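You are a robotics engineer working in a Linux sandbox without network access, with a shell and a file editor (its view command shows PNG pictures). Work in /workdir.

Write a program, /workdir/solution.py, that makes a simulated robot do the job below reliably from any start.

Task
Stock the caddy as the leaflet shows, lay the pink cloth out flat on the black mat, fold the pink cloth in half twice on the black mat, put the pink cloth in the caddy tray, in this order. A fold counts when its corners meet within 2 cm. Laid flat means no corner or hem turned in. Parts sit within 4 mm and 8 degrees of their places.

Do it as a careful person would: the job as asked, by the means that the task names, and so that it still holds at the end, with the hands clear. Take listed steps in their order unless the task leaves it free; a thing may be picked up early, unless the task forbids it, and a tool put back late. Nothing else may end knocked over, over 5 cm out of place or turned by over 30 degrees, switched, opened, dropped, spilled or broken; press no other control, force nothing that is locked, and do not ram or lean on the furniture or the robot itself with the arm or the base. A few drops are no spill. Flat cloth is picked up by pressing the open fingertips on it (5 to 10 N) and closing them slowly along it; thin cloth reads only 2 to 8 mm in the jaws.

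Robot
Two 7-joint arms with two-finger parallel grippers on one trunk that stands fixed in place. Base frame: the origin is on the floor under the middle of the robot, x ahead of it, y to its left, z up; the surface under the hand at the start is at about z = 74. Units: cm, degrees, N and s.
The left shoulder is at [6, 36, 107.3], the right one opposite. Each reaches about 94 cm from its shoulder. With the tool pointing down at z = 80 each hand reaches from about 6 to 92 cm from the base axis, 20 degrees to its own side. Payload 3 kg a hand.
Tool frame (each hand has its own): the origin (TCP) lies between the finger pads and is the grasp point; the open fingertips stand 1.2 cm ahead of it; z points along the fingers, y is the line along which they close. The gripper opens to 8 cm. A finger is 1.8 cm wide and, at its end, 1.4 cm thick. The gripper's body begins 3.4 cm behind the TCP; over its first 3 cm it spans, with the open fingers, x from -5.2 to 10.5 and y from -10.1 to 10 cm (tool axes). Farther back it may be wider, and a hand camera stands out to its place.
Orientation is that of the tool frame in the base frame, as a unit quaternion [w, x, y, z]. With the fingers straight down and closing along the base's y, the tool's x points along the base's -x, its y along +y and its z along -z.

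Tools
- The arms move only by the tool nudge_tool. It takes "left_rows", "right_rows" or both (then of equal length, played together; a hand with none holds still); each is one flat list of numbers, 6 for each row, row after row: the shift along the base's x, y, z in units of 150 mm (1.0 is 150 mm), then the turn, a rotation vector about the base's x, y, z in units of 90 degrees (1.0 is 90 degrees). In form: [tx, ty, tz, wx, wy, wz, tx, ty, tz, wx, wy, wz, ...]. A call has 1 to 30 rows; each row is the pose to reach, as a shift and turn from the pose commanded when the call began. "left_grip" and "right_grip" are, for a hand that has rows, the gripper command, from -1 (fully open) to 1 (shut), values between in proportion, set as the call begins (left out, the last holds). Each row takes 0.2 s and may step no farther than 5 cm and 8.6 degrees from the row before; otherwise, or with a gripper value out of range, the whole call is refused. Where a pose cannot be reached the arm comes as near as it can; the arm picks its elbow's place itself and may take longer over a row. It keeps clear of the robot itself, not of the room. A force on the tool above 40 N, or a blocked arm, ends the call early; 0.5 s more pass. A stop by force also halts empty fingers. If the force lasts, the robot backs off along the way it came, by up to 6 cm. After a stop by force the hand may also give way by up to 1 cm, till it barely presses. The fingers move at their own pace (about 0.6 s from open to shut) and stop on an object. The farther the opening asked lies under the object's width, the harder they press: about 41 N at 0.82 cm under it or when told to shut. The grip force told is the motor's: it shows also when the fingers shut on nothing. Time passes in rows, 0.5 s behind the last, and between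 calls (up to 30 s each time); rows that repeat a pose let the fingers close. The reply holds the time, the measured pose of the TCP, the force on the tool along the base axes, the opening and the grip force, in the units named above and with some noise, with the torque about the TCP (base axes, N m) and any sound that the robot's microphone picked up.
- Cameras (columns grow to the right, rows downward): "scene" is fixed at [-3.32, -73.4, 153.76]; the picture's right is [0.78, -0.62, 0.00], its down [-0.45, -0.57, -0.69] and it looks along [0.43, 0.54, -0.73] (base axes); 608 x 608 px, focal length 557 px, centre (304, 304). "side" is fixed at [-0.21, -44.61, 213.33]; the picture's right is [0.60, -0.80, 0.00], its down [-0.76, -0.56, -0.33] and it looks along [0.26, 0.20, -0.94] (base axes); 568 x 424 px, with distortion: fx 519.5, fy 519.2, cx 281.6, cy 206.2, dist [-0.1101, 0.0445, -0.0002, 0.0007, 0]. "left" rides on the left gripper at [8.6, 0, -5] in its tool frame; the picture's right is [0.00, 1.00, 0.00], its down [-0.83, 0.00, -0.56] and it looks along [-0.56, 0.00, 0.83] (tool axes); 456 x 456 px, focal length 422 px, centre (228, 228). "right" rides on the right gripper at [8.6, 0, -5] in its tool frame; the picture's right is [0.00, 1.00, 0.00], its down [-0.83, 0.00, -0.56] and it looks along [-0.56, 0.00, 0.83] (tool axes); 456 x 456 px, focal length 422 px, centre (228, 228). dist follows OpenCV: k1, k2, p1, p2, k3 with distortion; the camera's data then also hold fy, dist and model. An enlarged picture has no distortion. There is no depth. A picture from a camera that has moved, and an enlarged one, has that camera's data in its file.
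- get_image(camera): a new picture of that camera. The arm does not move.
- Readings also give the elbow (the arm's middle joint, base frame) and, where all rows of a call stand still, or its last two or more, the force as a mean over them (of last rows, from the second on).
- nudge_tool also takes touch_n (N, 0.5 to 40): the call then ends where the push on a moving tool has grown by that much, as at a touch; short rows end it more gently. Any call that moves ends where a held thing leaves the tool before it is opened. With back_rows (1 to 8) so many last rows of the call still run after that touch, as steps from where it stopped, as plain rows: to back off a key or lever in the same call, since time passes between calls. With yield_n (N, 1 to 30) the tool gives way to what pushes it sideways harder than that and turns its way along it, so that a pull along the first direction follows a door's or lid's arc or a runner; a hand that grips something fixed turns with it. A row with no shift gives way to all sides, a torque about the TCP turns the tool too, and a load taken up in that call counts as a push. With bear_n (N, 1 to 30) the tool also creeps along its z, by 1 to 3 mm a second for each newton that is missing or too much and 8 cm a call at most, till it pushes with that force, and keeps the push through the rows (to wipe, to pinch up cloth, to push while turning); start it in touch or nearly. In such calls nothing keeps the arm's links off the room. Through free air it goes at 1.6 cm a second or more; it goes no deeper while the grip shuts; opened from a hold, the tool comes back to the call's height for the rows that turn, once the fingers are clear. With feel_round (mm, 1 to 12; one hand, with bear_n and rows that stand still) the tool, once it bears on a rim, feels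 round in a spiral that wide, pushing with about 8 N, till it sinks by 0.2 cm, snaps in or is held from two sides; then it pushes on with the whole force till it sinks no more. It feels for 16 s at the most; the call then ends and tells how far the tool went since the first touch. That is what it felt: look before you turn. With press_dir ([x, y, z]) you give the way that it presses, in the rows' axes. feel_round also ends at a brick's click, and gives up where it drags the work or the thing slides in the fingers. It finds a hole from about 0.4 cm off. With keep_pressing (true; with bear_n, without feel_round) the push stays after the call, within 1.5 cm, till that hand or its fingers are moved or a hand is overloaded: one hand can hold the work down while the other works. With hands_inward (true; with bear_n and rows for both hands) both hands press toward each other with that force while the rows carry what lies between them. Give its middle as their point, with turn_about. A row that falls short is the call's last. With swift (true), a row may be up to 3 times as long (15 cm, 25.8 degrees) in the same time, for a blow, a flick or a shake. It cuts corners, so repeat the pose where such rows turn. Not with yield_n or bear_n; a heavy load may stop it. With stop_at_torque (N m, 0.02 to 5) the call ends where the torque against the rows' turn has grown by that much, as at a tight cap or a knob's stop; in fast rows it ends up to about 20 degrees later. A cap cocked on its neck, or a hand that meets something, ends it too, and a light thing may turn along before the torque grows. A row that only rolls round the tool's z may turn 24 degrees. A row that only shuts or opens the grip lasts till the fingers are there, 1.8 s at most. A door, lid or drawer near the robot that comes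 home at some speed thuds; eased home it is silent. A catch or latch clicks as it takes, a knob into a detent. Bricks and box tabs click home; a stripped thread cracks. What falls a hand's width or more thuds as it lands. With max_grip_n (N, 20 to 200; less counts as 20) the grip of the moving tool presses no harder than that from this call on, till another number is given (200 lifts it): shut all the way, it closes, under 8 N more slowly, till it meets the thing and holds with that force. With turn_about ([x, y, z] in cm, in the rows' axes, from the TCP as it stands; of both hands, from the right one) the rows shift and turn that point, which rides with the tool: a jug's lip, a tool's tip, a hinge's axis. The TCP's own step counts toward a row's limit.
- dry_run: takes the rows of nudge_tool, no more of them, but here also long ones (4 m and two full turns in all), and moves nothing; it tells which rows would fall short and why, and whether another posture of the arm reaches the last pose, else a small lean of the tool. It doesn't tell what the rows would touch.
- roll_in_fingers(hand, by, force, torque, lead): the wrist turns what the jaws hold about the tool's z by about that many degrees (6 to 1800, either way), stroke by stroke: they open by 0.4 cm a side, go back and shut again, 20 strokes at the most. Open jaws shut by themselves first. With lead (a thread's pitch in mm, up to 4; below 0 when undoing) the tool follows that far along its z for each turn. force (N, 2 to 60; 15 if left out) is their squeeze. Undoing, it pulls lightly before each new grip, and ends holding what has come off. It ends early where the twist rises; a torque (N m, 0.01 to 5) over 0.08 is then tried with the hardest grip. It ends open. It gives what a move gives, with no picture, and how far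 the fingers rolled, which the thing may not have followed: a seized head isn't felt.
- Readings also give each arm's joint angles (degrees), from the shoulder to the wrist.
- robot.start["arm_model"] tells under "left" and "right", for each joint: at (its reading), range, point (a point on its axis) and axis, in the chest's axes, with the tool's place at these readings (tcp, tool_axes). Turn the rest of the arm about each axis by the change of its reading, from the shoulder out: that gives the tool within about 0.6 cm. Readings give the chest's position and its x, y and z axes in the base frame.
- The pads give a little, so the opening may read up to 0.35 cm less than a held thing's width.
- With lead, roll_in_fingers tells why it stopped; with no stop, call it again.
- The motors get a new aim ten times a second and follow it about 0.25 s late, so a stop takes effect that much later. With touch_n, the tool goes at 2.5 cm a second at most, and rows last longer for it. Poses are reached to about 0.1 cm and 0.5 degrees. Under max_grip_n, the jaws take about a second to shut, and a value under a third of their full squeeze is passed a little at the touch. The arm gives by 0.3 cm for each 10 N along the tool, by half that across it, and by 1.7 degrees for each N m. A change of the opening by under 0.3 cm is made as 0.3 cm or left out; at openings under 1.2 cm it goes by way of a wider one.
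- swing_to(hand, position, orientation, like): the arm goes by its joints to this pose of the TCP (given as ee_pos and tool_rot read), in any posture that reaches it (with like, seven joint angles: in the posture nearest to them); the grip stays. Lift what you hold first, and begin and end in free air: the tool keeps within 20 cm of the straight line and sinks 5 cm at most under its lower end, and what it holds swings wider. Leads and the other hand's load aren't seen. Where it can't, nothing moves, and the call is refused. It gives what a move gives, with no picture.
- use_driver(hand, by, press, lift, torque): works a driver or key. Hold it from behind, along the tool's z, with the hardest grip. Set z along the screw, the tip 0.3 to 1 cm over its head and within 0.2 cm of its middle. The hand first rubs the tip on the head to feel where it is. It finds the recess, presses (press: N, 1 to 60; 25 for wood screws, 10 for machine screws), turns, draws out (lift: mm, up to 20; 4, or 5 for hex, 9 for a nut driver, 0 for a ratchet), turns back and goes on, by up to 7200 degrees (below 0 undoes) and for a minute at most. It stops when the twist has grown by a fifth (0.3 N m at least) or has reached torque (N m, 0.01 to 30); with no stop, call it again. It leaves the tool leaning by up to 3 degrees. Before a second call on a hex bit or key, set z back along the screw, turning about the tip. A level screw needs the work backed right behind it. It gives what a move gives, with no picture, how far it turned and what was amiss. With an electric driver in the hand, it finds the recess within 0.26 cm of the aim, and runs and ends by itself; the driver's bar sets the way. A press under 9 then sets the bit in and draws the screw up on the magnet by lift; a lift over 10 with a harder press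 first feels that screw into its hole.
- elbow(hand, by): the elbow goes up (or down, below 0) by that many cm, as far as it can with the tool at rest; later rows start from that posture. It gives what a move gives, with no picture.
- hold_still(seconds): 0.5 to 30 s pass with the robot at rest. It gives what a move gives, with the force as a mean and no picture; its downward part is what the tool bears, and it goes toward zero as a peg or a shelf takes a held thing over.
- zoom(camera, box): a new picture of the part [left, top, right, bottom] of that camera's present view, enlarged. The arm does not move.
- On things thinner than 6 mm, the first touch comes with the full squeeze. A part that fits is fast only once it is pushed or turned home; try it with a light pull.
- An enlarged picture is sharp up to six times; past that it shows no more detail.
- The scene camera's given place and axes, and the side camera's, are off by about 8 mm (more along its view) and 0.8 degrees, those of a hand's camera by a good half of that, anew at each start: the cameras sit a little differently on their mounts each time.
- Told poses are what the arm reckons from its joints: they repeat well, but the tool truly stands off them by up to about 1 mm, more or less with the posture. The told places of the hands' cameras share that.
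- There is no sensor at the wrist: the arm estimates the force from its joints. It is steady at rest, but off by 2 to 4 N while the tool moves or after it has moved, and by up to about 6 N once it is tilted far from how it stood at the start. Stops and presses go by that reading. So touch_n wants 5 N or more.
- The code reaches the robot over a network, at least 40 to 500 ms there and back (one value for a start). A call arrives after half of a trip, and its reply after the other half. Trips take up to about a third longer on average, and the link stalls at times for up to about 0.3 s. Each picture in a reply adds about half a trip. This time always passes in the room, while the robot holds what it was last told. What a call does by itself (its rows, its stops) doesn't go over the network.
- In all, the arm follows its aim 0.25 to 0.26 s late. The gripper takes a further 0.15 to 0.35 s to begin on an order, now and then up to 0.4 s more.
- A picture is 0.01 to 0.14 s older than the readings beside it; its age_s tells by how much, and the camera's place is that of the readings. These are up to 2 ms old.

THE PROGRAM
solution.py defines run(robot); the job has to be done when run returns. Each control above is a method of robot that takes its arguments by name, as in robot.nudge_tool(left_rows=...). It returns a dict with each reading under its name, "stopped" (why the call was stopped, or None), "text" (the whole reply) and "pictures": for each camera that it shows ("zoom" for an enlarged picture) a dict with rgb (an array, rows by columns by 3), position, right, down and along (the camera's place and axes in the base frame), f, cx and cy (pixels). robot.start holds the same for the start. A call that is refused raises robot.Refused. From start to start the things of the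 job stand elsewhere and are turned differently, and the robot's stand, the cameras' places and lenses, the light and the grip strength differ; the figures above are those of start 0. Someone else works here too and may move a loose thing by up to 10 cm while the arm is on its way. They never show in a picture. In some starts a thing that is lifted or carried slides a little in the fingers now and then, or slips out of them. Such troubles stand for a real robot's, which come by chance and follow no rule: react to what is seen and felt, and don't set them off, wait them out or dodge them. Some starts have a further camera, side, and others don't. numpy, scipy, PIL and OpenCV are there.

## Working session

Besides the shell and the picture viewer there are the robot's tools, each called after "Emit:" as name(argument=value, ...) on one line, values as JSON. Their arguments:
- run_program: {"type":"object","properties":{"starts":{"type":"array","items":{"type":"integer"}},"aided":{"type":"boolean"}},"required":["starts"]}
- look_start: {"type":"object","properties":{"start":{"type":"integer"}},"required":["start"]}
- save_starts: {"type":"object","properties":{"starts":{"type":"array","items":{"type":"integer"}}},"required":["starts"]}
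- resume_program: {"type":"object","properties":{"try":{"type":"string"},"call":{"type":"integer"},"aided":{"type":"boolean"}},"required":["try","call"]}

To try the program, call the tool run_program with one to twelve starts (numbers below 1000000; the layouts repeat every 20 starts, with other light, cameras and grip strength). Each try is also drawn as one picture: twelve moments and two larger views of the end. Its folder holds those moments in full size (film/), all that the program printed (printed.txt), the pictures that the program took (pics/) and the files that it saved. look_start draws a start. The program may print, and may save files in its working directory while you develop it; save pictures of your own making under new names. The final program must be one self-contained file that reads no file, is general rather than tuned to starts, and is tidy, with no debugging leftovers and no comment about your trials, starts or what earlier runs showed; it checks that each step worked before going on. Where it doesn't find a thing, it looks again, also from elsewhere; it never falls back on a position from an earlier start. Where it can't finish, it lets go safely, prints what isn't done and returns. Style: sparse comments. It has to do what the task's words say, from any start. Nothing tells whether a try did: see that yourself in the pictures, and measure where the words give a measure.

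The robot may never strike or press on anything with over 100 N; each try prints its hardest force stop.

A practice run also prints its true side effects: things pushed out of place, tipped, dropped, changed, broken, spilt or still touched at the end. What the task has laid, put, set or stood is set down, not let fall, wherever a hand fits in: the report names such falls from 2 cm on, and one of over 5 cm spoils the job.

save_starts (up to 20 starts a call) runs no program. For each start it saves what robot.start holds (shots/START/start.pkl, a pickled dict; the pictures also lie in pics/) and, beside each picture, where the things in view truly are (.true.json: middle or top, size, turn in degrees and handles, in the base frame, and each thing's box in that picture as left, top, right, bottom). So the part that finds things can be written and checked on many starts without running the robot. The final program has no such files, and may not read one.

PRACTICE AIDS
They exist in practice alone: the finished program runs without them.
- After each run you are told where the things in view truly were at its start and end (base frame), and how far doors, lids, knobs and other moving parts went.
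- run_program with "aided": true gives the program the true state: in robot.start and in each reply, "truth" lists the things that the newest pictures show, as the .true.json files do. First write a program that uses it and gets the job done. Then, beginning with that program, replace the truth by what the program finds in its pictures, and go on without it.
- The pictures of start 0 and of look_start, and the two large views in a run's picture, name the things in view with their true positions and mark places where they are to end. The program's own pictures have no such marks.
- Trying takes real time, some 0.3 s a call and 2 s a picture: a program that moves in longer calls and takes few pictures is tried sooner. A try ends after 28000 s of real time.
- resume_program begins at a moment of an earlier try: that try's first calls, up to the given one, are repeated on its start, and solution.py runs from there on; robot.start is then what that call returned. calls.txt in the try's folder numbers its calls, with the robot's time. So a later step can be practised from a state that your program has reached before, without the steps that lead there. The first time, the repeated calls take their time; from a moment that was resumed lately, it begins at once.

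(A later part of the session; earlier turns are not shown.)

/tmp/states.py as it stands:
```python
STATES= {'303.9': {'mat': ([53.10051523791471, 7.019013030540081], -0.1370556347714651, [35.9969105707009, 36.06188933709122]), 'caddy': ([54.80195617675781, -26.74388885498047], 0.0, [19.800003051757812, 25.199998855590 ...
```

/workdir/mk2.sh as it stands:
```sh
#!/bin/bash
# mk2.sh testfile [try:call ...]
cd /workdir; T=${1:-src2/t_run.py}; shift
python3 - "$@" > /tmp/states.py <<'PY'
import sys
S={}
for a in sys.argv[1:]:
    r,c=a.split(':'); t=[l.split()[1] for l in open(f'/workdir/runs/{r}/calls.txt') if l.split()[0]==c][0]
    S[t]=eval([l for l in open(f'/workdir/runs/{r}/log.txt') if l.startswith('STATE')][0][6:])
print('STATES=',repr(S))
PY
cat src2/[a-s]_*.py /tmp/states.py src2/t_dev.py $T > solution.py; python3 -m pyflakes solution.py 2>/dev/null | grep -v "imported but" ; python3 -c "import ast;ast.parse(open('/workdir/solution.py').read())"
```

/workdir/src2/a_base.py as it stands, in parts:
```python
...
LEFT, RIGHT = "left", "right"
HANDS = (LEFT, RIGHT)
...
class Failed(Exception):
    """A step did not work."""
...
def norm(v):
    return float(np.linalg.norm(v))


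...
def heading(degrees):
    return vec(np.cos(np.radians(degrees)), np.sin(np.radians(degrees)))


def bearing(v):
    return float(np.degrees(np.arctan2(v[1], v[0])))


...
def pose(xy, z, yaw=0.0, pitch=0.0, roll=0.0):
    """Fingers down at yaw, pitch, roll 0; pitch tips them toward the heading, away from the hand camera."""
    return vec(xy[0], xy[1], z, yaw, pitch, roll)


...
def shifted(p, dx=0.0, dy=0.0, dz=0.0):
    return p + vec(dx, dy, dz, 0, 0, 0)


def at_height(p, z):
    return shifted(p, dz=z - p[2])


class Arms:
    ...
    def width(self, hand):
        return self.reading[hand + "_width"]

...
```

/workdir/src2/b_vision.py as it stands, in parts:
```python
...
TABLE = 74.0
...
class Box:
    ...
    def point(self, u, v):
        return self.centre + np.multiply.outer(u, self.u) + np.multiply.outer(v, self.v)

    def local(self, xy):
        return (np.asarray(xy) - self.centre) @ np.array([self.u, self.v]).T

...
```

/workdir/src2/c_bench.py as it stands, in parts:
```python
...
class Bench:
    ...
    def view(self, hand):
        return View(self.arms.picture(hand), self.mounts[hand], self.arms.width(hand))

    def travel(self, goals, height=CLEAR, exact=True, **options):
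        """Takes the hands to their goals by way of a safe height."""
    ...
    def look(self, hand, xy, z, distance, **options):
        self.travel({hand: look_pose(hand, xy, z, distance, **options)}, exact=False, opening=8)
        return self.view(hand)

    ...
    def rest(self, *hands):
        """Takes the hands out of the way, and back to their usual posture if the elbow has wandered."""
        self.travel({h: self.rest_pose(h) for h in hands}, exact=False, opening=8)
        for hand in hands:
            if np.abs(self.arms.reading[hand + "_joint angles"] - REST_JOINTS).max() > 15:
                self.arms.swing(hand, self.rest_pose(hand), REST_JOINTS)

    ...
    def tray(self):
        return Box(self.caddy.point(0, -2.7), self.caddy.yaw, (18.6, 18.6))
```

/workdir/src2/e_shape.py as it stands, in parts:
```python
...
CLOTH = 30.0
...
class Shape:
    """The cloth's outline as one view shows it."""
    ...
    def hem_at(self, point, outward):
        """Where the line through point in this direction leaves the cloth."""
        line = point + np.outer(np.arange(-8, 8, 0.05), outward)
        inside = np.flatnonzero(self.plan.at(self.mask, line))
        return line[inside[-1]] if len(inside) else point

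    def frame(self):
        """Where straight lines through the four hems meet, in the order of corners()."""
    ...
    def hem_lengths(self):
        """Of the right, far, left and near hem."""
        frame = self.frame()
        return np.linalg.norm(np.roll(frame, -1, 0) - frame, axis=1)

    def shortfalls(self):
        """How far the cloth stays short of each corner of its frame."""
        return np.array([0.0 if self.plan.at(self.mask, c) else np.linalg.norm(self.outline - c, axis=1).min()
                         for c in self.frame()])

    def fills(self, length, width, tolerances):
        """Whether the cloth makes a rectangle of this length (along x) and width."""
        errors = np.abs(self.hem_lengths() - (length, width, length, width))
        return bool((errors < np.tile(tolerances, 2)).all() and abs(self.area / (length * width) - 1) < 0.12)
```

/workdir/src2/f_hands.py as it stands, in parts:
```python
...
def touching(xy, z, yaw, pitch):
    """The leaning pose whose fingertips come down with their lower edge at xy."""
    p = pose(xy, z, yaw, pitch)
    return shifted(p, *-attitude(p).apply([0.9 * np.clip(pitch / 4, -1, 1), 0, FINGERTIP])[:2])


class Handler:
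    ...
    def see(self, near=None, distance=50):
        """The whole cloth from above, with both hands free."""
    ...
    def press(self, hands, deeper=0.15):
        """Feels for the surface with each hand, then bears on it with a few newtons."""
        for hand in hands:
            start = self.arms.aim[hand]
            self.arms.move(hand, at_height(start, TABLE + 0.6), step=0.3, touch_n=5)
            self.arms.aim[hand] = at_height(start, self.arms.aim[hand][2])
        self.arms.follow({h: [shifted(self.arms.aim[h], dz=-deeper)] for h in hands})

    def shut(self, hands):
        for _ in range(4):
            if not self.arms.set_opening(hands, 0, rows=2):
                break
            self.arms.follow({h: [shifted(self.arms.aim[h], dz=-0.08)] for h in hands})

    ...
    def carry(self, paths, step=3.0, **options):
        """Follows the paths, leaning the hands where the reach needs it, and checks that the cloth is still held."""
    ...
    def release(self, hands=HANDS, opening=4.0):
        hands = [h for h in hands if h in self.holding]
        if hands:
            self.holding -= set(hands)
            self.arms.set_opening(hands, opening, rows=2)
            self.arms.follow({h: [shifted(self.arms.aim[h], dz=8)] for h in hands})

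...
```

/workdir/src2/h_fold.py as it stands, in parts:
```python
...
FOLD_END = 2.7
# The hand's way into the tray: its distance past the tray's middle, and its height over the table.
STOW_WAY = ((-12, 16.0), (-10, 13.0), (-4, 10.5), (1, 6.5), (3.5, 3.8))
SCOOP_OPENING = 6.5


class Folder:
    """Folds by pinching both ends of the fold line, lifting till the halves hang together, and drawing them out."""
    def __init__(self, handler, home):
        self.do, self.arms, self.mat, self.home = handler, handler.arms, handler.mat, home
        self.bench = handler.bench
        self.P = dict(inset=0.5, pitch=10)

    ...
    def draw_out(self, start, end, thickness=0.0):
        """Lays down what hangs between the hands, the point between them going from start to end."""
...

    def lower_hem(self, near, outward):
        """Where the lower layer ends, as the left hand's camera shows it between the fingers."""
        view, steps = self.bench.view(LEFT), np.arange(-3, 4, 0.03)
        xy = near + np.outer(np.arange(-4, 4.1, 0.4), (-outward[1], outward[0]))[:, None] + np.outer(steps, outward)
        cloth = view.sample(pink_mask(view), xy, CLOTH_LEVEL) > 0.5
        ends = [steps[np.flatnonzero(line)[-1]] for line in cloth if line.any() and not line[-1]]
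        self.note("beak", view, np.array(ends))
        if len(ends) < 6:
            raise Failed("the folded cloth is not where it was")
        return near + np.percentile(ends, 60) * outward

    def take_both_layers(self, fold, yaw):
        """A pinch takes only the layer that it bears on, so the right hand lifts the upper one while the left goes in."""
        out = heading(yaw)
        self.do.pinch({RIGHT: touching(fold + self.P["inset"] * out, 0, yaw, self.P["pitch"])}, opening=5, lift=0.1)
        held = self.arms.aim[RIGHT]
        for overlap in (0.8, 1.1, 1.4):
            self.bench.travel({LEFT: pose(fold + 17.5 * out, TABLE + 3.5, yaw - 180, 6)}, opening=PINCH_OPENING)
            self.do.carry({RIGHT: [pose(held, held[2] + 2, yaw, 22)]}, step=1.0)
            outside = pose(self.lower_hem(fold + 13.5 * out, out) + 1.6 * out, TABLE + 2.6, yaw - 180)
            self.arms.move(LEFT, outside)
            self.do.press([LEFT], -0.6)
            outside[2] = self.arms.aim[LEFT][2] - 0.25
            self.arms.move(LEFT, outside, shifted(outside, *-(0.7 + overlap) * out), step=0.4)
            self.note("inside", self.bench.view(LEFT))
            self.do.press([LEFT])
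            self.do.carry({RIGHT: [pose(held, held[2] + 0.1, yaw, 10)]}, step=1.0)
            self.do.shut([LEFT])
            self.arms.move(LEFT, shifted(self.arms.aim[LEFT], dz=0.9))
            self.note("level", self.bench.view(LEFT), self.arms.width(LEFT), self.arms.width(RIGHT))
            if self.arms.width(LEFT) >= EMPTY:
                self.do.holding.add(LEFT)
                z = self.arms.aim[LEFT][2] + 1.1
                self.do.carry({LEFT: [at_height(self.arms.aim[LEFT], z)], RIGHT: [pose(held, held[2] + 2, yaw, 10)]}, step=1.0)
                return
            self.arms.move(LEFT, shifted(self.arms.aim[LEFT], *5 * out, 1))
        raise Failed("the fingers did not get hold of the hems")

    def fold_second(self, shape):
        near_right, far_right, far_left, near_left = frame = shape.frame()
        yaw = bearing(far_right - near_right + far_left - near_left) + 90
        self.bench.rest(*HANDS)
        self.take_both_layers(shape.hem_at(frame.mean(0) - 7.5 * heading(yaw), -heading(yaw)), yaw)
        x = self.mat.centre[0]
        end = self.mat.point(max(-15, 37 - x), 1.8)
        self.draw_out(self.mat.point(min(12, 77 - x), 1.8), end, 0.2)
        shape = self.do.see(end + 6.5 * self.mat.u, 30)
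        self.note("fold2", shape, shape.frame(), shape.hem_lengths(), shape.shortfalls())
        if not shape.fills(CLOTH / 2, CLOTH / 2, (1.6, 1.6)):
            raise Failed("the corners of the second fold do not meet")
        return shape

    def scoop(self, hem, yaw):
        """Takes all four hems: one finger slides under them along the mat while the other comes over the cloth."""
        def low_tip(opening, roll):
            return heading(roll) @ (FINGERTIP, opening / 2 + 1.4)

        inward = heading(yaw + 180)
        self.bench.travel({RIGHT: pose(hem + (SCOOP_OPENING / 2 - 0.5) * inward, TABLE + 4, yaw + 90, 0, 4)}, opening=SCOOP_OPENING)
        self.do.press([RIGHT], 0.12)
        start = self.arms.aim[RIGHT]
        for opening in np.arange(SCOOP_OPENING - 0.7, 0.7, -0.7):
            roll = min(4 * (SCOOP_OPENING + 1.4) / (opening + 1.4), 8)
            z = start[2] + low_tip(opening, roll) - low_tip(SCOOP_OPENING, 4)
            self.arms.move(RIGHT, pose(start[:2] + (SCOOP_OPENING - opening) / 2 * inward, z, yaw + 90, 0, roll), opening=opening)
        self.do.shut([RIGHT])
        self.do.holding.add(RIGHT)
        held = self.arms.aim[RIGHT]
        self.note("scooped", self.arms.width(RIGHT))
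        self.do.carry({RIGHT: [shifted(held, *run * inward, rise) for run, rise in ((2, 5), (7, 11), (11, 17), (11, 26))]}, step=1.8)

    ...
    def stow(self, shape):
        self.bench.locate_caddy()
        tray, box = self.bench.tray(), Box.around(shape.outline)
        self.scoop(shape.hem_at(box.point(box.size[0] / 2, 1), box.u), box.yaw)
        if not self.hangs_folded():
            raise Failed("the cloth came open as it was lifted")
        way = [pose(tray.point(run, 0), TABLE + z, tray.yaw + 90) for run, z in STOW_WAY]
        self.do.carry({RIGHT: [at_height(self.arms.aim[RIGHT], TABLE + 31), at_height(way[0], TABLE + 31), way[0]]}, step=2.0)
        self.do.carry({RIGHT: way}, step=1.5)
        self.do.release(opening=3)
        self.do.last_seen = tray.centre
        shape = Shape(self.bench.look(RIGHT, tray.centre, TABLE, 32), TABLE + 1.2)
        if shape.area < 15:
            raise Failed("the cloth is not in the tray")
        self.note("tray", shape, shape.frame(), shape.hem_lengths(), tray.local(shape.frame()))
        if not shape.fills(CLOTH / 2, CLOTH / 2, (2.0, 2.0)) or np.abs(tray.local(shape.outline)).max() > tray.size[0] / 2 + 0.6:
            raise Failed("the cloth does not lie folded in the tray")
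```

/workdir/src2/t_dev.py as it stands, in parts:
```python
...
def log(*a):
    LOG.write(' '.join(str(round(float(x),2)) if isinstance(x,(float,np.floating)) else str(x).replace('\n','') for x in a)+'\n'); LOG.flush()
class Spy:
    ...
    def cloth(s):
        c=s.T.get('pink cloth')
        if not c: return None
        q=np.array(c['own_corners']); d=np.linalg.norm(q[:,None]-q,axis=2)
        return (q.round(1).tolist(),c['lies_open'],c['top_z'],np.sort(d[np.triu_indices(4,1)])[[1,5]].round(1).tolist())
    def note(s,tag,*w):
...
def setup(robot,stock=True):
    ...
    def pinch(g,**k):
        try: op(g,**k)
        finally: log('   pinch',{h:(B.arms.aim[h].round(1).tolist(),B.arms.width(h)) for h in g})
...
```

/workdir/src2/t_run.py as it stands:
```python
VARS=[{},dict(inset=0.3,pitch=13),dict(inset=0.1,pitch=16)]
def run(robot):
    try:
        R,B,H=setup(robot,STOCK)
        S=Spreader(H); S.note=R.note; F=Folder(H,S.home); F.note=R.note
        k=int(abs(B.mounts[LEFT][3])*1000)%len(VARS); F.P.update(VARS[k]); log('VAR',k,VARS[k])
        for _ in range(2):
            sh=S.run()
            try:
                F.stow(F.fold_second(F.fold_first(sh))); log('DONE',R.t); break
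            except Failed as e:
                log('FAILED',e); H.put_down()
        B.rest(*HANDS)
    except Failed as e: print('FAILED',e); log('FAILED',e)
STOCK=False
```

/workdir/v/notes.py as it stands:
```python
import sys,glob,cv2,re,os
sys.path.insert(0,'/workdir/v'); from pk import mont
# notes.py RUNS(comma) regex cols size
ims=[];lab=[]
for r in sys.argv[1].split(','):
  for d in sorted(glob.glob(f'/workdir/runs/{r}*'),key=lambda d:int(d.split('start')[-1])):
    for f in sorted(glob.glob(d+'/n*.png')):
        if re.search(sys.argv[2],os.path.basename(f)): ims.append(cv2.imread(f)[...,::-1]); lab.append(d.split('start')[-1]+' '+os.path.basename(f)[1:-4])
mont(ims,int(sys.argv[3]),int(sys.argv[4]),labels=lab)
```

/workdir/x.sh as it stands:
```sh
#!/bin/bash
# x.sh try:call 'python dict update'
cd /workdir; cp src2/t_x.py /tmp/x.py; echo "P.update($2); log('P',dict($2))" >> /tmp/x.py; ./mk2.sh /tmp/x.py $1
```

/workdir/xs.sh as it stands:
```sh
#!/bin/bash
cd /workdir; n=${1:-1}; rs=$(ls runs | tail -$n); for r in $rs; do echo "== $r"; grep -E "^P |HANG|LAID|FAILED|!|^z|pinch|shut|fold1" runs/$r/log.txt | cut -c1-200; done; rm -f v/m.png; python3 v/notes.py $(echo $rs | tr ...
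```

```bash
cd /workdir; python3 - <<'E'
import glob,re,numpy as np
np.set_printoptions(precision=1,suppress=True,linewidth=200)
for f in sorted(glob.glob('runs/075_start*/log.txt')):
    for l in open(f):
        m=re.match(r'\[\d+\] \d+ (fold2|tray|scooped) (.*)\| (.*)',l)
        if m:
            c=eval(m[3]); q=np.array(c[0])
            if m[1]=='scooped': print('    w',m[2]); continue
            print(f[14:16],m[1],(q-q.mean(0)).T.round(1).tolist(),c[3][1])
E
rm -f v/m.png; python3 v/notes.py $(ls runs | grep ^075 | tr '\n' ',' | sed 's/,$//') "tray" 5 320
```

```text
0/ fold2 [[0.9, -3.2, 1.1, 1.4], [-0.1, 0.1, 0.3, -0.3], [-0.1, -0.2, 0.3, -0.1]] 4.6
    w 0.52 
0/ tray [[2.2, -8.7, 3.4, 3.2], [-0.0, 0.9, 0.1, -0.8], [-0.2, -0.2, 0.8, -0.2]] 12.2
1/ fold2 [[-0.4, -1.3, 0.9, 0.7], [-0.3, -0.3, 0.3, 0.4], [-0.2, -0.3, 0.3, 0.1]] 2.4
    w 0.68 
1/ tray [[-0.3, -1.2, 0.8, 0.8], [-0.3, 0.1, 0.4, -0.2], [-0.4, -0.2, 0.8, -0.1]] 2.3
1/ fold2 [[-0.6, -2.0, -0.3, 2.9], [0.3, 0.7, 0.6, -1.6], [-0.1, -0.2, 0.2, 0.0]] 5.4
11 fold2 [[-0.2, 0.4, 0.1, -0.2], [-0.0, 0.2, -0.2, 0.2], [-0.3, 0.2, 0.8, -0.5]] 1.4
    w 0.68 
11 tray [[-0.3, 0.9, 0.5, -1.1], [-0.5, -0.4, 0.3, 0.7], [-0.2, -0.2, 0.5, -0.2]] 2.3
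14 fold2 [[-0.2, -0.4, 0.4, 0.2], [-0.2, -0.5, 0.3, 0.3], [-0.1, -0.3, 0.3, 0.2]] 1.3
    w 0.74 
14 tray [[0.8, 0.2, -1.6, 0.7], [-0.8, 0.1, 0.6, 0.2], [-0.2, -0.2, 0.0, 0.3]] 2.7
14 fold2 [[1.8, -0.3, 0.2, -1.6], [0.1, -0.8, 1.0, -0.5], [-0.2, 0.5, -0.2, -0.0]] 3.5
    w 0.84 
14 tray [[1.1, -0.1, 0.0, -1.1], [0.2, -0.8, 0.2, 0.4], [0.1, 0.7, -0.9, 0.1]] 2.2
16 fold2 [[-0.6, -0.3, 0.3, 0.6], [0.3, -0.1, 0.2, -0.3], [-0.3, -0.0, 0.1, 0.2]] 1.4
    w 1.25 
16 tray [[-0.9, 0.2, 0.5, 0.3], [0.4, 0.2, -0.4, -0.2], [-0.2, 0.0, -0.2, 0.2]] 1.6
16 fold2 [[1.9, 3.1, -1.5, -3.6], [-2.2, -4.0, 3.6, 2.6], [-0.2, -0.4, 0.8, -0.0]] 9.3
18 fold2 [[3.0, 2.7, -4.2, -1.4], [-10.1, -3.1, 8.2, 4.9], [-0.1, 0.1, -0.2, 0.1]] 19.7
18 fold2 [[0.2, -0.1, -0.2, 0.1], [0.1, -0.3, -0.2, 0.4], [0.6, -0.5, -0.4, 0.4]] 1.2
    w 0.82 
18 tray [[0.7, -0.2, -0.4, -0.1], [-0.1, -0.2, -0.2, 0.4], [-0.1, -0.2, 0.0, 0.2]] 1.1
2/ fold2 [[1.2, -3.9, -1.0, 3.8], [-1.2, 3.8, 3.0, -5.5], [-0.2, 0.2, -0.3, 0.3]] 12.1
2/ fold2 [[-0.7, -0.5, 0.3, 0.8], [0.4, 0.1, -0.0, -0.4], [-0.7, 0.1, 0.1, 0.5]] 2.1
    w 0.8 
2/ tray [[-0.2, -0.4, 0.2, 0.5], [0.6, 0.1, -0.1, -0.6], [-1.0, 0.0, -0.2, 1.0]] 2.4
3/ fold2 [[-0.8, 0.3, 0.5, -0.2], [-0.2, 0.1, 0.5, -0.5], [-0.4, 0.3, 0.2, -0.1]] 1.6
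    w 0.41 
3/ fold2 [[4.6, -9.7, 0.6, 4.3], [-2.3, 0.1, 4.7, -2.5], [-0.4, -0.2, -0.3, 0.9]] 14.5
5/ fold2 [[2.6, 2.1, -2.2, -2.4], [-5.8, -3.3, 4.8, 4.3], [0.3, -0.2, -0.2, 0.1]] 11.6
5/ fold2 [[-0.4, 0.8, 1.0, -1.4], [0.8, -0.9, -0.9, 1.0], [0.5, -0.4, -0.3, 0.4]] 3.1
6/ fold2 [[-0.2, 0.2, 0.5, -0.4], [0.3, -0.0, -0.3, 0.1], [-0.1, -0.2, 0.3, -0.2]] 1.1
    w 0.59 
6/ tray [[0.2, 0.6, 0.3, -1.1], [-0.4, -0.0, 0.4, 0.2], [-0.2, -0.2, 0.3, 0.1]] 1.7
```

View /workdir/v/m.png

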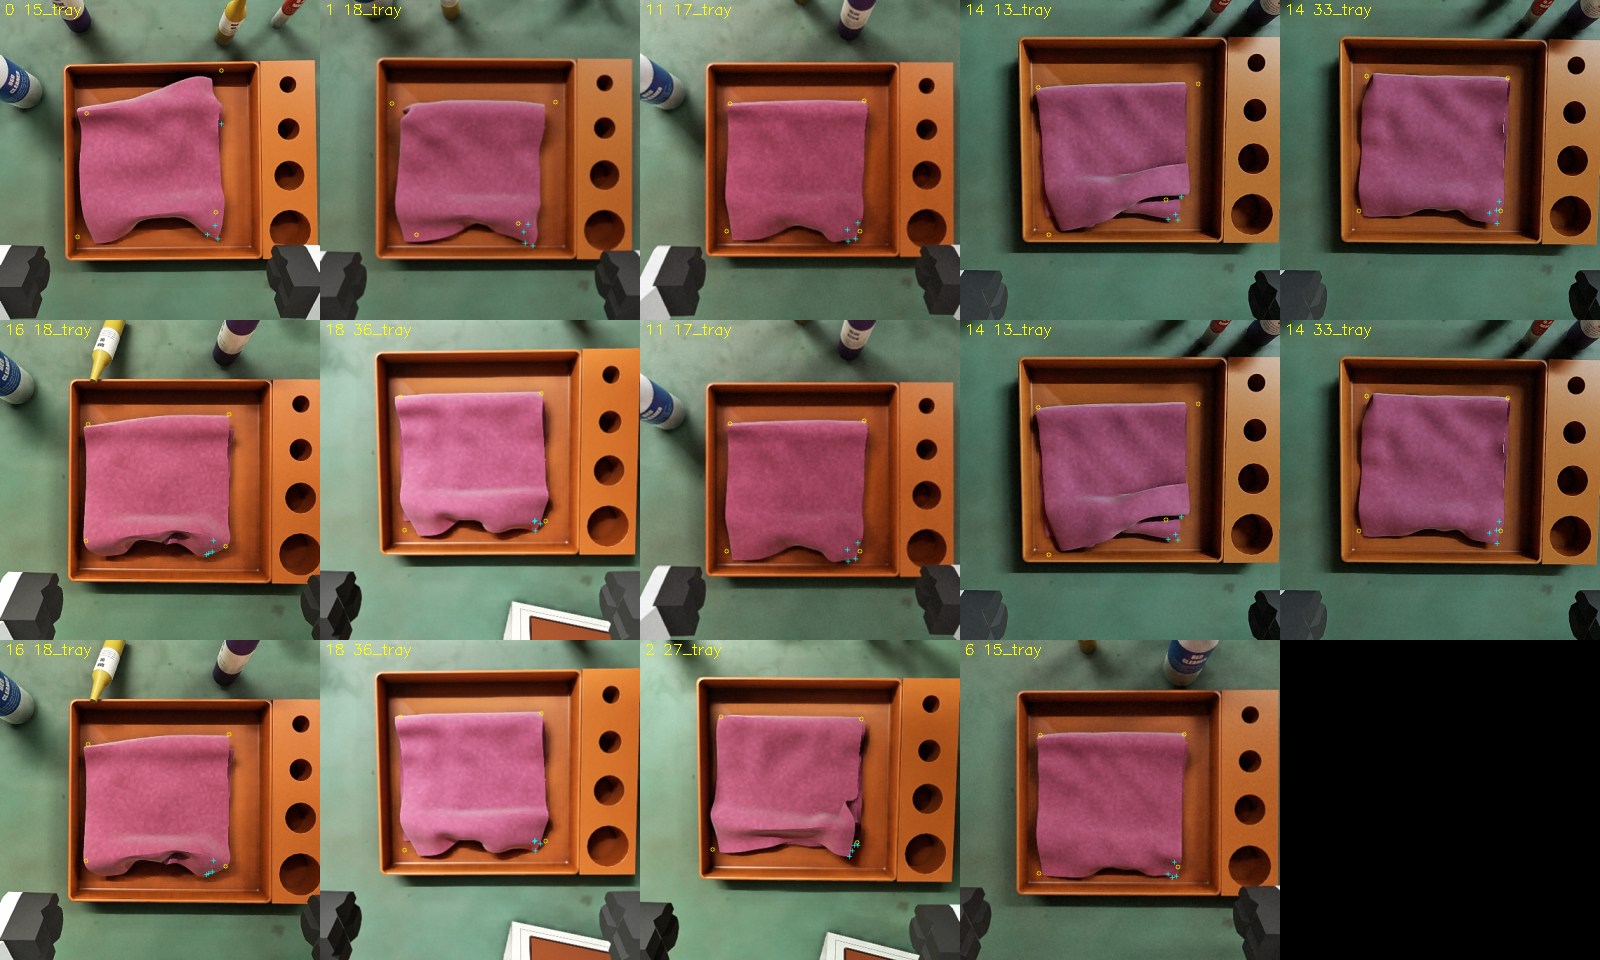

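```bash
cd /workdir; cp src2/t_x.py src2/t_x_fin.py; cat src2/t_x_stow.py | head -20; cat > src2/t_x.py <<'E'
def rel(R,tag):
    q=np.array(R.T['pink cloth']['own_corners']); log(tag,(q-q.mean(0)).T,q.mean(0),R.cloth()[1:])
def run(robot):
    try:
        R,B,H=setup(robot,False); A=B.arms; u,v=B.mat.u,B.mat.v; F=Folder(H,None)
        sh=H.see(B.mat.point(-4,2),30); R.note('level',sh); rel(R,'LAID0')
        a,b,c,d=fr=sh.frame(); yaw=bearing(c-b+d-a)-90; out=heading(yaw)
        fold=sh.hem_at((a+d)/2+P['side']*v,-out); tray=B.tray()
        B.rest(LEFT)
        H.pinch({RIGHT:touching(fold+P['inset']*out,0,yaw,P['pitch'])},opening=P['ro'],lift=0.1)
        g=A.aim[RIGHT]; R.note('shut',B.view(RIGHT))
        H.carry({RIGHT:[pose(g[:2]+run*out,g[2]+dz,yaw,tip) for run,dz,tip in P['up']]},step=1.8)
        under=A.aim[RIGHT][:2]
        B.travel({LEFT:pose(under+26*v-10*u,TABLE+24,-70,40)},opening=8); R.note('hang',B.view(LEFT)); rel(R,'HANG'); B.rest(LEFT)
        way=[pose(tray.point(run,0),TABLE+z,tray.yaw,tip) for run,z,tip in P['way']]
        H.carry({RIGHT:[at_height(A.aim[RIGHT],TABLE+31),at_height(way[0],TABLE+31),way[0]]},step=2.0)
        H.carry({RIGHT:way},step=1.5); H.release(opening=3)
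        sh=Shape(B.look(RIGHT,tray.centre,TABLE,32),TABLE+1.2); R.note('level',sh); rel(R,'LAID')
    except Failed as e: print('FAILED',e); log('FAILED',e)
P=dict(side=0,inset=0.1,pitch=16,ro=4,up=((1,4,-5),(4,9,-25),(9,15,-45),(10,24,-45)),way=((11,17,-45),(9,13.5,-45),(3,10.5,-25),(-2.5,6.5,-5),(-6.3,2.9,10)))
E
./x.sh 065_start9:156 "ro=4"
```

```text
ORDER=[1,0,3,2]
def rel(R,tag):
    q=np.array(R.T['pink cloth']['own_corners']); log(tag,(q-q.mean(0))[ORDER].T,R.cloth()[1:])
def run(robot):
    try:
        R,B,H=setup(robot,False); A=B.arms; u,v=B.mat.u,B.mat.v
        rel(R,'LAID0')
        sh=H.see(B.mat.point(-3,2),30); R.note('fold2',sh)
        tray=Box(B.caddy.point(0,-2.7),B.caddy.yaw,(18.6,18.6))
        box=Box.around(sh.outline); e=P['e']; edge=sh.hem_at(box.point(e*box.size[0]/2,P['side']),e*box.u); w=-e*box.u
        o=P['o']
        B.travel({RIGHT:pose(edge+(o/2-P['gap'])*w,TABLE+4,box.yaw+90,0,e*P['roll']),LEFT:pose(edge+2*w+(18-P['side'])*v,TABLE+5,-90,20)},opening=o)
        A.set_opening([LEFT],8)
        H.press([RIGHT],P['deep']); log('z',A.aim[RIGHT][2]+P['deep'],A.force(RIGHT)); R.note('pressed',B.view(LEFT))
        base=A.aim[RIGHT].copy(); low=lambda o,r: 1.2*np.cos(np.radians(r))+(o/2+1.4)*np.sin(np.radians(r))
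        for k,opening in enumerate(np.arange(o-0.7,0.7,-0.7)):
            r=min(P['roll']*(o+1.4)/(opening+1.4),P['rmax']) if P['rmax'] else P['roll']
            p=shifted(base,*P['go']*(k+1)*w,low(opening,r)-low(o,P['roll']) if P['rmax'] else 0); p[5]=e*r
            A.move(RIGHT,p,opening=opening)
            if k%3==1: R.note('closing',B.view(LEFT),A.width(RIGHT),A.force(RIGHT))
```

Emit:
resume_program(try="065_start9", call=156, aided=true)

```text
start 9: the program ran to its end; ended at 459 s after 27 calls; force stops 0; side effects: none; picture: runs/089_start9/film.png
truly, at the start (base frame, cm): spray bottle middle [45.2, -51.1, 79.7], turned 44.0 degrees; glue stick middle [40.4, -20.5, 78.6], turned -13.0 degrees; oil dropper middle [38.7, -30.4, 78.4], turned -101.0 degrees; tube of nozzle needles middle [36.0, -20.5, 78.3], turned -120.0 degrees; pink cloth middle [58.5, 40.2, 76.4], its own corners [[49.0, 34.3, 74.1], [60.3, 38.2, 74.1], [64.1, 51.3, 74.1], [58.3, 34.5, 74.8]], 19% lying open; black mat top [53.2, 7.0, 74.3], turned -90.0 degrees; caddy tray top [54.7, -29.5, 74.7], turned -90.0 degrees; cleaning caddy middle [54.7, -26.8, 75.6], turned -90.0 degrees
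truly, at the end (base frame, cm): spray bottle middle [45.2, -51.1, 79.7], turned 44.0 degrees; glue stick middle [40.4, -20.5, 78.6], turned -13.0 degrees; oil dropper middle [34.7, -30.5, 75.0], turned -89.0 degrees; tube of nozzle needles middle [36.0, -20.5, 78.3], turned -120.0 degrees; pink cloth middle [55.1, -29.6, 75.7], its own corners [[62.9, -23.8, 74.8], [57.9, -22.7, 75.8], [59.5, -21.5, 76.3], [62.8, -24.1, 74.9]], 26% lying open; black mat top [53.2, 7.0, 74.3], turned -90.0 degrees; caddy tray top [54.7, -29.5, 74.7], turned -90.0 degrees; cleaning caddy middle [54.7, -26.8, 75.6], turned -90.0 degrees; test cube middle [92.1, -41.7, 75.5], turned -81.0 degrees
```

```bash
cd /workdir; ./xs.sh 1 "hang|shut|level" 4 400
```

```text
== 089_start9
P {'ro': 4}
LAID0 [[-0.4 -0.4  0.6  0.3] [ 0.1  0.2  0.1 -0.3] [-0.3 -0.4  1.2 -0.3]] [56.5 15.3 74.8] (0.25, 76.0, [0.8, 1.9])
   pinch {'right': ([42.7, 8.5, 75.9, -0.2, 16.0, 0.0], 0.49)}
[16] 422 shut | ([[55.7, 15.5, 74.5], [55.5, 15.7, 74.4], [53.9, 16.9, 75.8], [55.9, 15.2, 74.6]], 0.24, 77.2, [0.4, 2.9])
HANG [[-0.3 -3.7  1.8  2.2] [-0.2 -1.2  2.5 -1.1] [-1.4 -0.1  2.6 -0.9]] [53.  12.1 85.1] (0.11, 99.7, [3.8, 7.2])
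LAID [[ 2.1 -2.9 -1.3  2. ] [-0.8  0.3  1.5 -1.1] [-0.6  0.4  0.9 -0.5]] [ 60.8 -23.   75.4] (0.26, 77.9, [2.1, 5.2])
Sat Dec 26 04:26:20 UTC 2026
```

View /workdir/v/m.png

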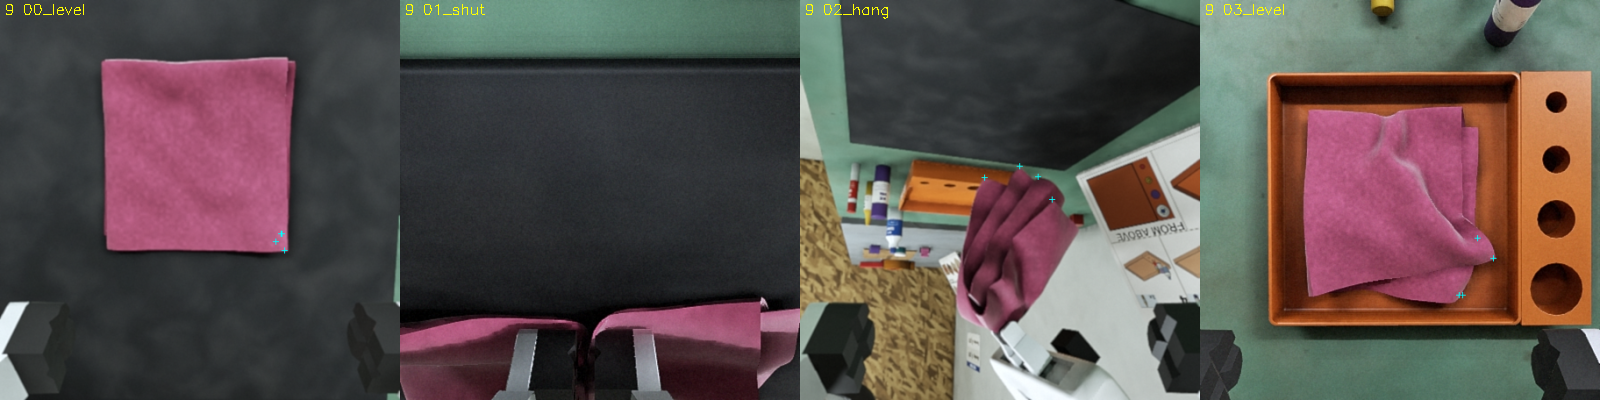

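```bash
cd /workdir
python3 - <<'E'
import re
s=open('src2/h_fold.py').read()
a=s.index('    def lower_hem('); b=s.index('    def scoop(')
s=s[:a]+'''    def take_both_layers(self, fold, yaw):
        """A pinch bears on the upper layer alone, except at the fold. Held there and drawn back, both layers
        rise in a fin, which grows between the left fingertips at the hems."""
        out = heading(yaw)
        for inset in (0.05, -0.15, 0.3):
            self.do.pinch({RIGHT: touching(fold + inset * out, 0, yaw, 16)}, opening=5, lift=0.1)
            if self.arms.width(RIGHT) > 0.26:
                break
            self.do.release(opening=5)
        else:
            raise Failed("the fingers did not get hold of the fold")
        held, guide = self.arms.aim[RIGHT], touching(fold + 12.2 * out, TABLE + 3.5, yaw - 180, 14)
        self.bench.travel({LEFT: guide}, opening=2.4)
        self.do.press([LEFT], -0.45)
        guide[2] = self.arms.aim[LEFT][2]
        self.note("beak", self.bench.view(LEFT))
        self.do.carry({RIGHT: [pose(held[:2] - back * out, held[2] + rise, yaw, pitch) for back, rise, pitch, _, _ in FIN_WAY],
                       LEFT: [shifted(guide, *-ahead * out, rise) for _, _, _, ahead, rise in FIN_WAY]}, step=0.6)
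        self.note("inside", self.bench.view(LEFT))
        self.do.shut([LEFT])
        self.do.holding.add(LEFT)
        self.note("shut", self.bench.view(LEFT), self.arms.width(LEFT), self.arms.width(RIGHT))
        left, right = self.arms.aim[LEFT], self.arms.aim[RIGHT]
        self.do.carry({LEFT: [pose(right[:2] + norm((left - right)[:3]) * out, right[2] + 1, yaw - 180, 14)],
                       RIGHT: [pose(right, right[2] + 1, yaw, 12)]}, step=1.0)

    def fold_second(self, shape):
        near_right, far_right, far_left, near_left = frame = shape.frame()
        yaw = bearing(far_right - near_right + far_left - near_left) + 90
        self.bench.rest(*HANDS)
        self.take_both_layers(shape.hem_at(frame.mean(0) - 7.5 * heading(yaw), -heading(yaw)), yaw)
        x = self.mat.centre[0]
        end = self.mat.point(max(-11, 41 - x), 1.8)
        self.draw_out(self.mat.point(min(12, 77 - x), 1.8), end, 0.2)
        shape = self.do.see(end + 6.5 * self.mat.u, 30)
        self.note("fold2", shape, shape.frame(), shape.hem_lengths(), shape.shortfalls())
        if not shape.fills(CLOTH / 2, CLOTH / 2, (1.6, 1.6)):
            raise Failed("the corners of the second fold do not meet")
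        return shape

'''+s[b:]
s=s.replace('''SCOOP_OPENING = 6.5
''','''SCOOP_OPENING = 6.5
# Raising the fin: the right hand's way back, its rise and its pitch; the left hand's way after it and its rise.
FIN_WAY = ((1, 2, 8, 0.5, 0), (2.5, 2.8, 5, 1.4, 0), (3.7, 3.3, 2, 2.2, 0.3), (3.7, 3.3, 2, 2.2, 0.9))
''')
s=s.replace("self.P = dict(inset=0.5, pitch=10)","self.P = dict(side=1, slant=0)")
s=s.replace("box.point(box.size[0] / 2, 1), box.u)","box.point(box.size[0] / 2, self.P['side']), box.u)")
s=s.replace("way = [pose(tray.point(run, 0), TABLE + z, tray.yaw + 90) for run, z in STOW_WAY]",
"end = tray.point(3.8, self.P['side'] - 0.5)\n        way = [pose(end - run * heading(tray.yaw + self.P['slant']), TABLE + z, tray.yaw + 90) for run, z in STOW_WAY]")
s=s.replace("STOW_WAY = ((-12, 16.0), (-10, 13.0), (-4, 10.5), (1, 6.5), (3.5, 3.8))","STOW_WAY = ((15.5, 16.0), (13.5, 13.0), (7.5, 10.5), (2.5, 6.5), (0, 3.8))")
s=s.replace("its distance past the tray's middle","its distance from where it ends")
s=s.replace('''        if not shape.fills(CLOTH / 2, CLOTH / 2, (2.0, 2.0)) or np.abs(tray.local(shape.outline)).max() > tray.size[0] / 2 + 0.6:''','''        if not 0.2 < shape.area / CLOTH ** 2 < 0.27 or np.abs(tray.local(shape.outline)).max() > tray.size[0] / 2 + 0.6:''')
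open('src2/h_fold.py','w').write(s)
E
cat > src2/t_x.py <<'E'
def rel(R,tag):
    q=np.array(R.T['pink cloth']['own_corners']); log(tag,(q-q.mean(0)).T,q.mean(0),R.cloth()[1:])
def run(robot):
    try:
        R,B,H=setup(robot,False); A=B.arms; u,v=B.mat.u,B.mat.v; F=Folder(H,None); F.note=R.note; F.P.update(P)
        sh=H.see(B.mat.point(-4,2),30); rel(R,'LAID0')
        F.stow(sh); rel(R,'LAID')
    except Failed as e: print('FAILED',e); log('FAILED',e); rel(R,'LAID')
P={}
E
./x.sh 065_start9:156 "side=4.5,slant=28"
```

```text
(no output)
```

Emit:
resume_program(try="065_start9", call=156, aided=true)

```text
start 9: the program ran to its end; ended at 452 s after 29 calls; force stops 0; side effects: none; picture: runs/090_start9/film.png
truly, at the start (base frame, cm): spray bottle middle [45.2, -51.1, 79.7], turned 44.0 degrees; glue stick middle [40.4, -20.5, 78.6], turned -13.0 degrees; oil dropper middle [38.7, -30.4, 78.4], turned -101.0 degrees; tube of nozzle needles middle [36.0, -20.5, 78.3], turned -120.0 degrees; pink cloth middle [58.5, 40.2, 76.4], its own corners [[49.0, 34.3, 74.1], [60.3, 38.2, 74.1], [64.1, 51.3, 74.1], [58.3, 34.5, 74.8]], 19% lying open; black mat top [53.2, 7.0, 74.3], turned -90.0 degrees; caddy tray top [54.7, -29.5, 74.7], turned -90.0 degrees; cleaning caddy middle [54.7, -26.8, 75.6], turned -90.0 degrees
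truly, at the end (base frame, cm): spray bottle middle [45.2, -51.1, 79.7], turned 44.0 degrees; glue stick middle [40.4, -20.5, 78.6], turned -13.0 degrees; oil dropper middle [38.7, -30.4, 78.4], turned -101.0 degrees; tube of nozzle needles middle [36.0, -20.5, 78.3], turned -120.0 degrees; pink cloth middle [55.4, -29.8, 75.2], its own corners [[62.0, -23.2, 74.9], [61.9, -23.0, 74.8], [62.1, -22.9, 76.6], [61.8, -22.8, 74.9]], 26% lying open; black mat top [53.2, 7.0, 74.3], turned -90.0 degrees; caddy tray top [54.7, -29.5, 74.7], turned -90.0 degrees; cleaning caddy middle [54.7, -26.8, 75.6], turned -90.0 degrees
```

```bash
cd /workdir; ./xs.sh 1 "hang|tray" 4 400; grep -E "scooped|hang" runs/$(ls runs | tail -1)/log.txt | cut -c1-170
```

```text
== 090_start9
P {'side': 4.5, 'slant': 28}
LAID0 [[-0.4 -0.4  0.6  0.3] [ 0.1  0.2  0.1 -0.3] [-0.3 -0.4  1.2 -0.3]] [56.5 15.3 74.8] (0.25, 76.0, [0.8, 1.9])
LAID [[ 0.  -0.1  0.1 -0.2] [-0.2 -0.   0.1  0.2] [-0.4 -0.5  1.3 -0.4]] [ 62.  -23.   75.3] (0.26, 76.8, [0.2, 1.8])
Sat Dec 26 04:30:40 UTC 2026
[18] 418 scooped 0.7 | ([[53.2, 15.0, 75.4], [53.5, 14.9, 74.5], [53.3, 15.1, 76.5], [53.4, 15.2, 75.5]], 0.22, 77.4, [1.0, 2.0])
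[21] 426 hang 0.0 | ([[42.0, 15.2, 100.8], [42.3, 15.1, 100.0], [42.0, 15.3, 102.2], [42.0, 15.4, 101.2]], 0.11, 103.2, [0.9, 2.2])
```

View /workdir/v/m.png

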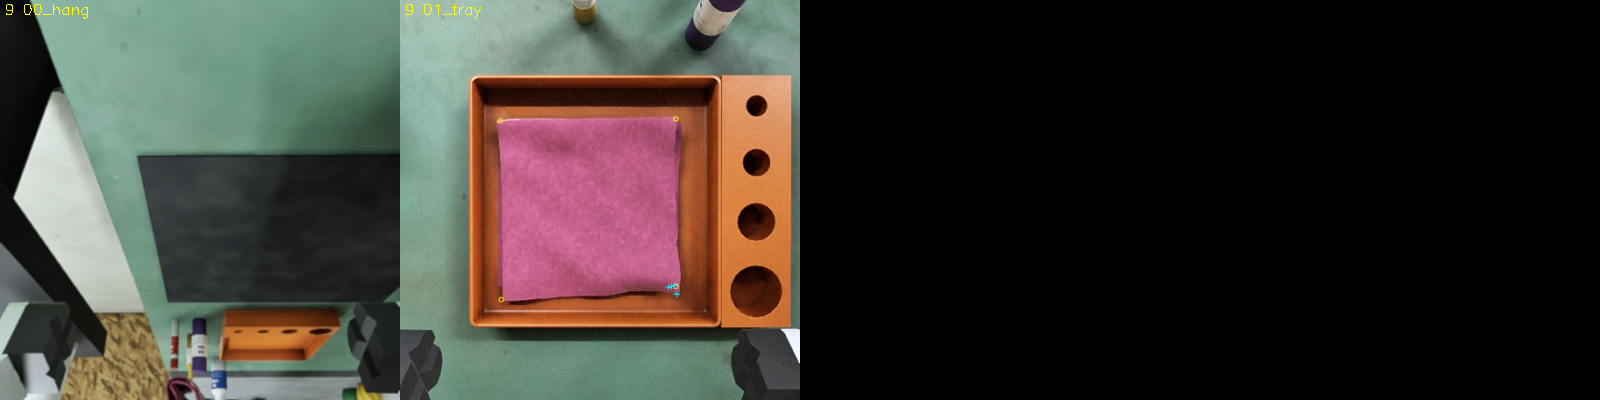

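```bash
cd /workdir
sed -i 's/self.P = dict(side=1, slant=0)/self.P = dict(side=4.5, slant=28)/' src2/h_fold.py; sed -i 's/^VARS=.*/VARS=[{}]/' src2/t_run.py; ./mk2.sh; cat v/brief.py
```

```text
import sys,glob,re
for d in sorted(glob.glob(f'/workdir/runs/{sys.argv[1]}*'),key=lambda d:int(d.split('start')[-1])):
    print('==',d.split('/')[-1])
    for l in open(d+'/log.txt'):
        l=l.rstrip()
        if not re.search(sys.argv[2] if len(sys.argv)>2 else 'VAR|fold1|fold2|level|scooped|hang|tray|FAILED|DONE|!',l) or l.startswith('STATE'): continue
        a,_,b=l.partition(' | ')
        a=re.sub(r'\[\[.*?\]\]','',a)
        b=re.sub(r'\(\[\[.*?\]\], ','',b)
        print(re.sub(' +',' ',a)[:170],'|',b)
```

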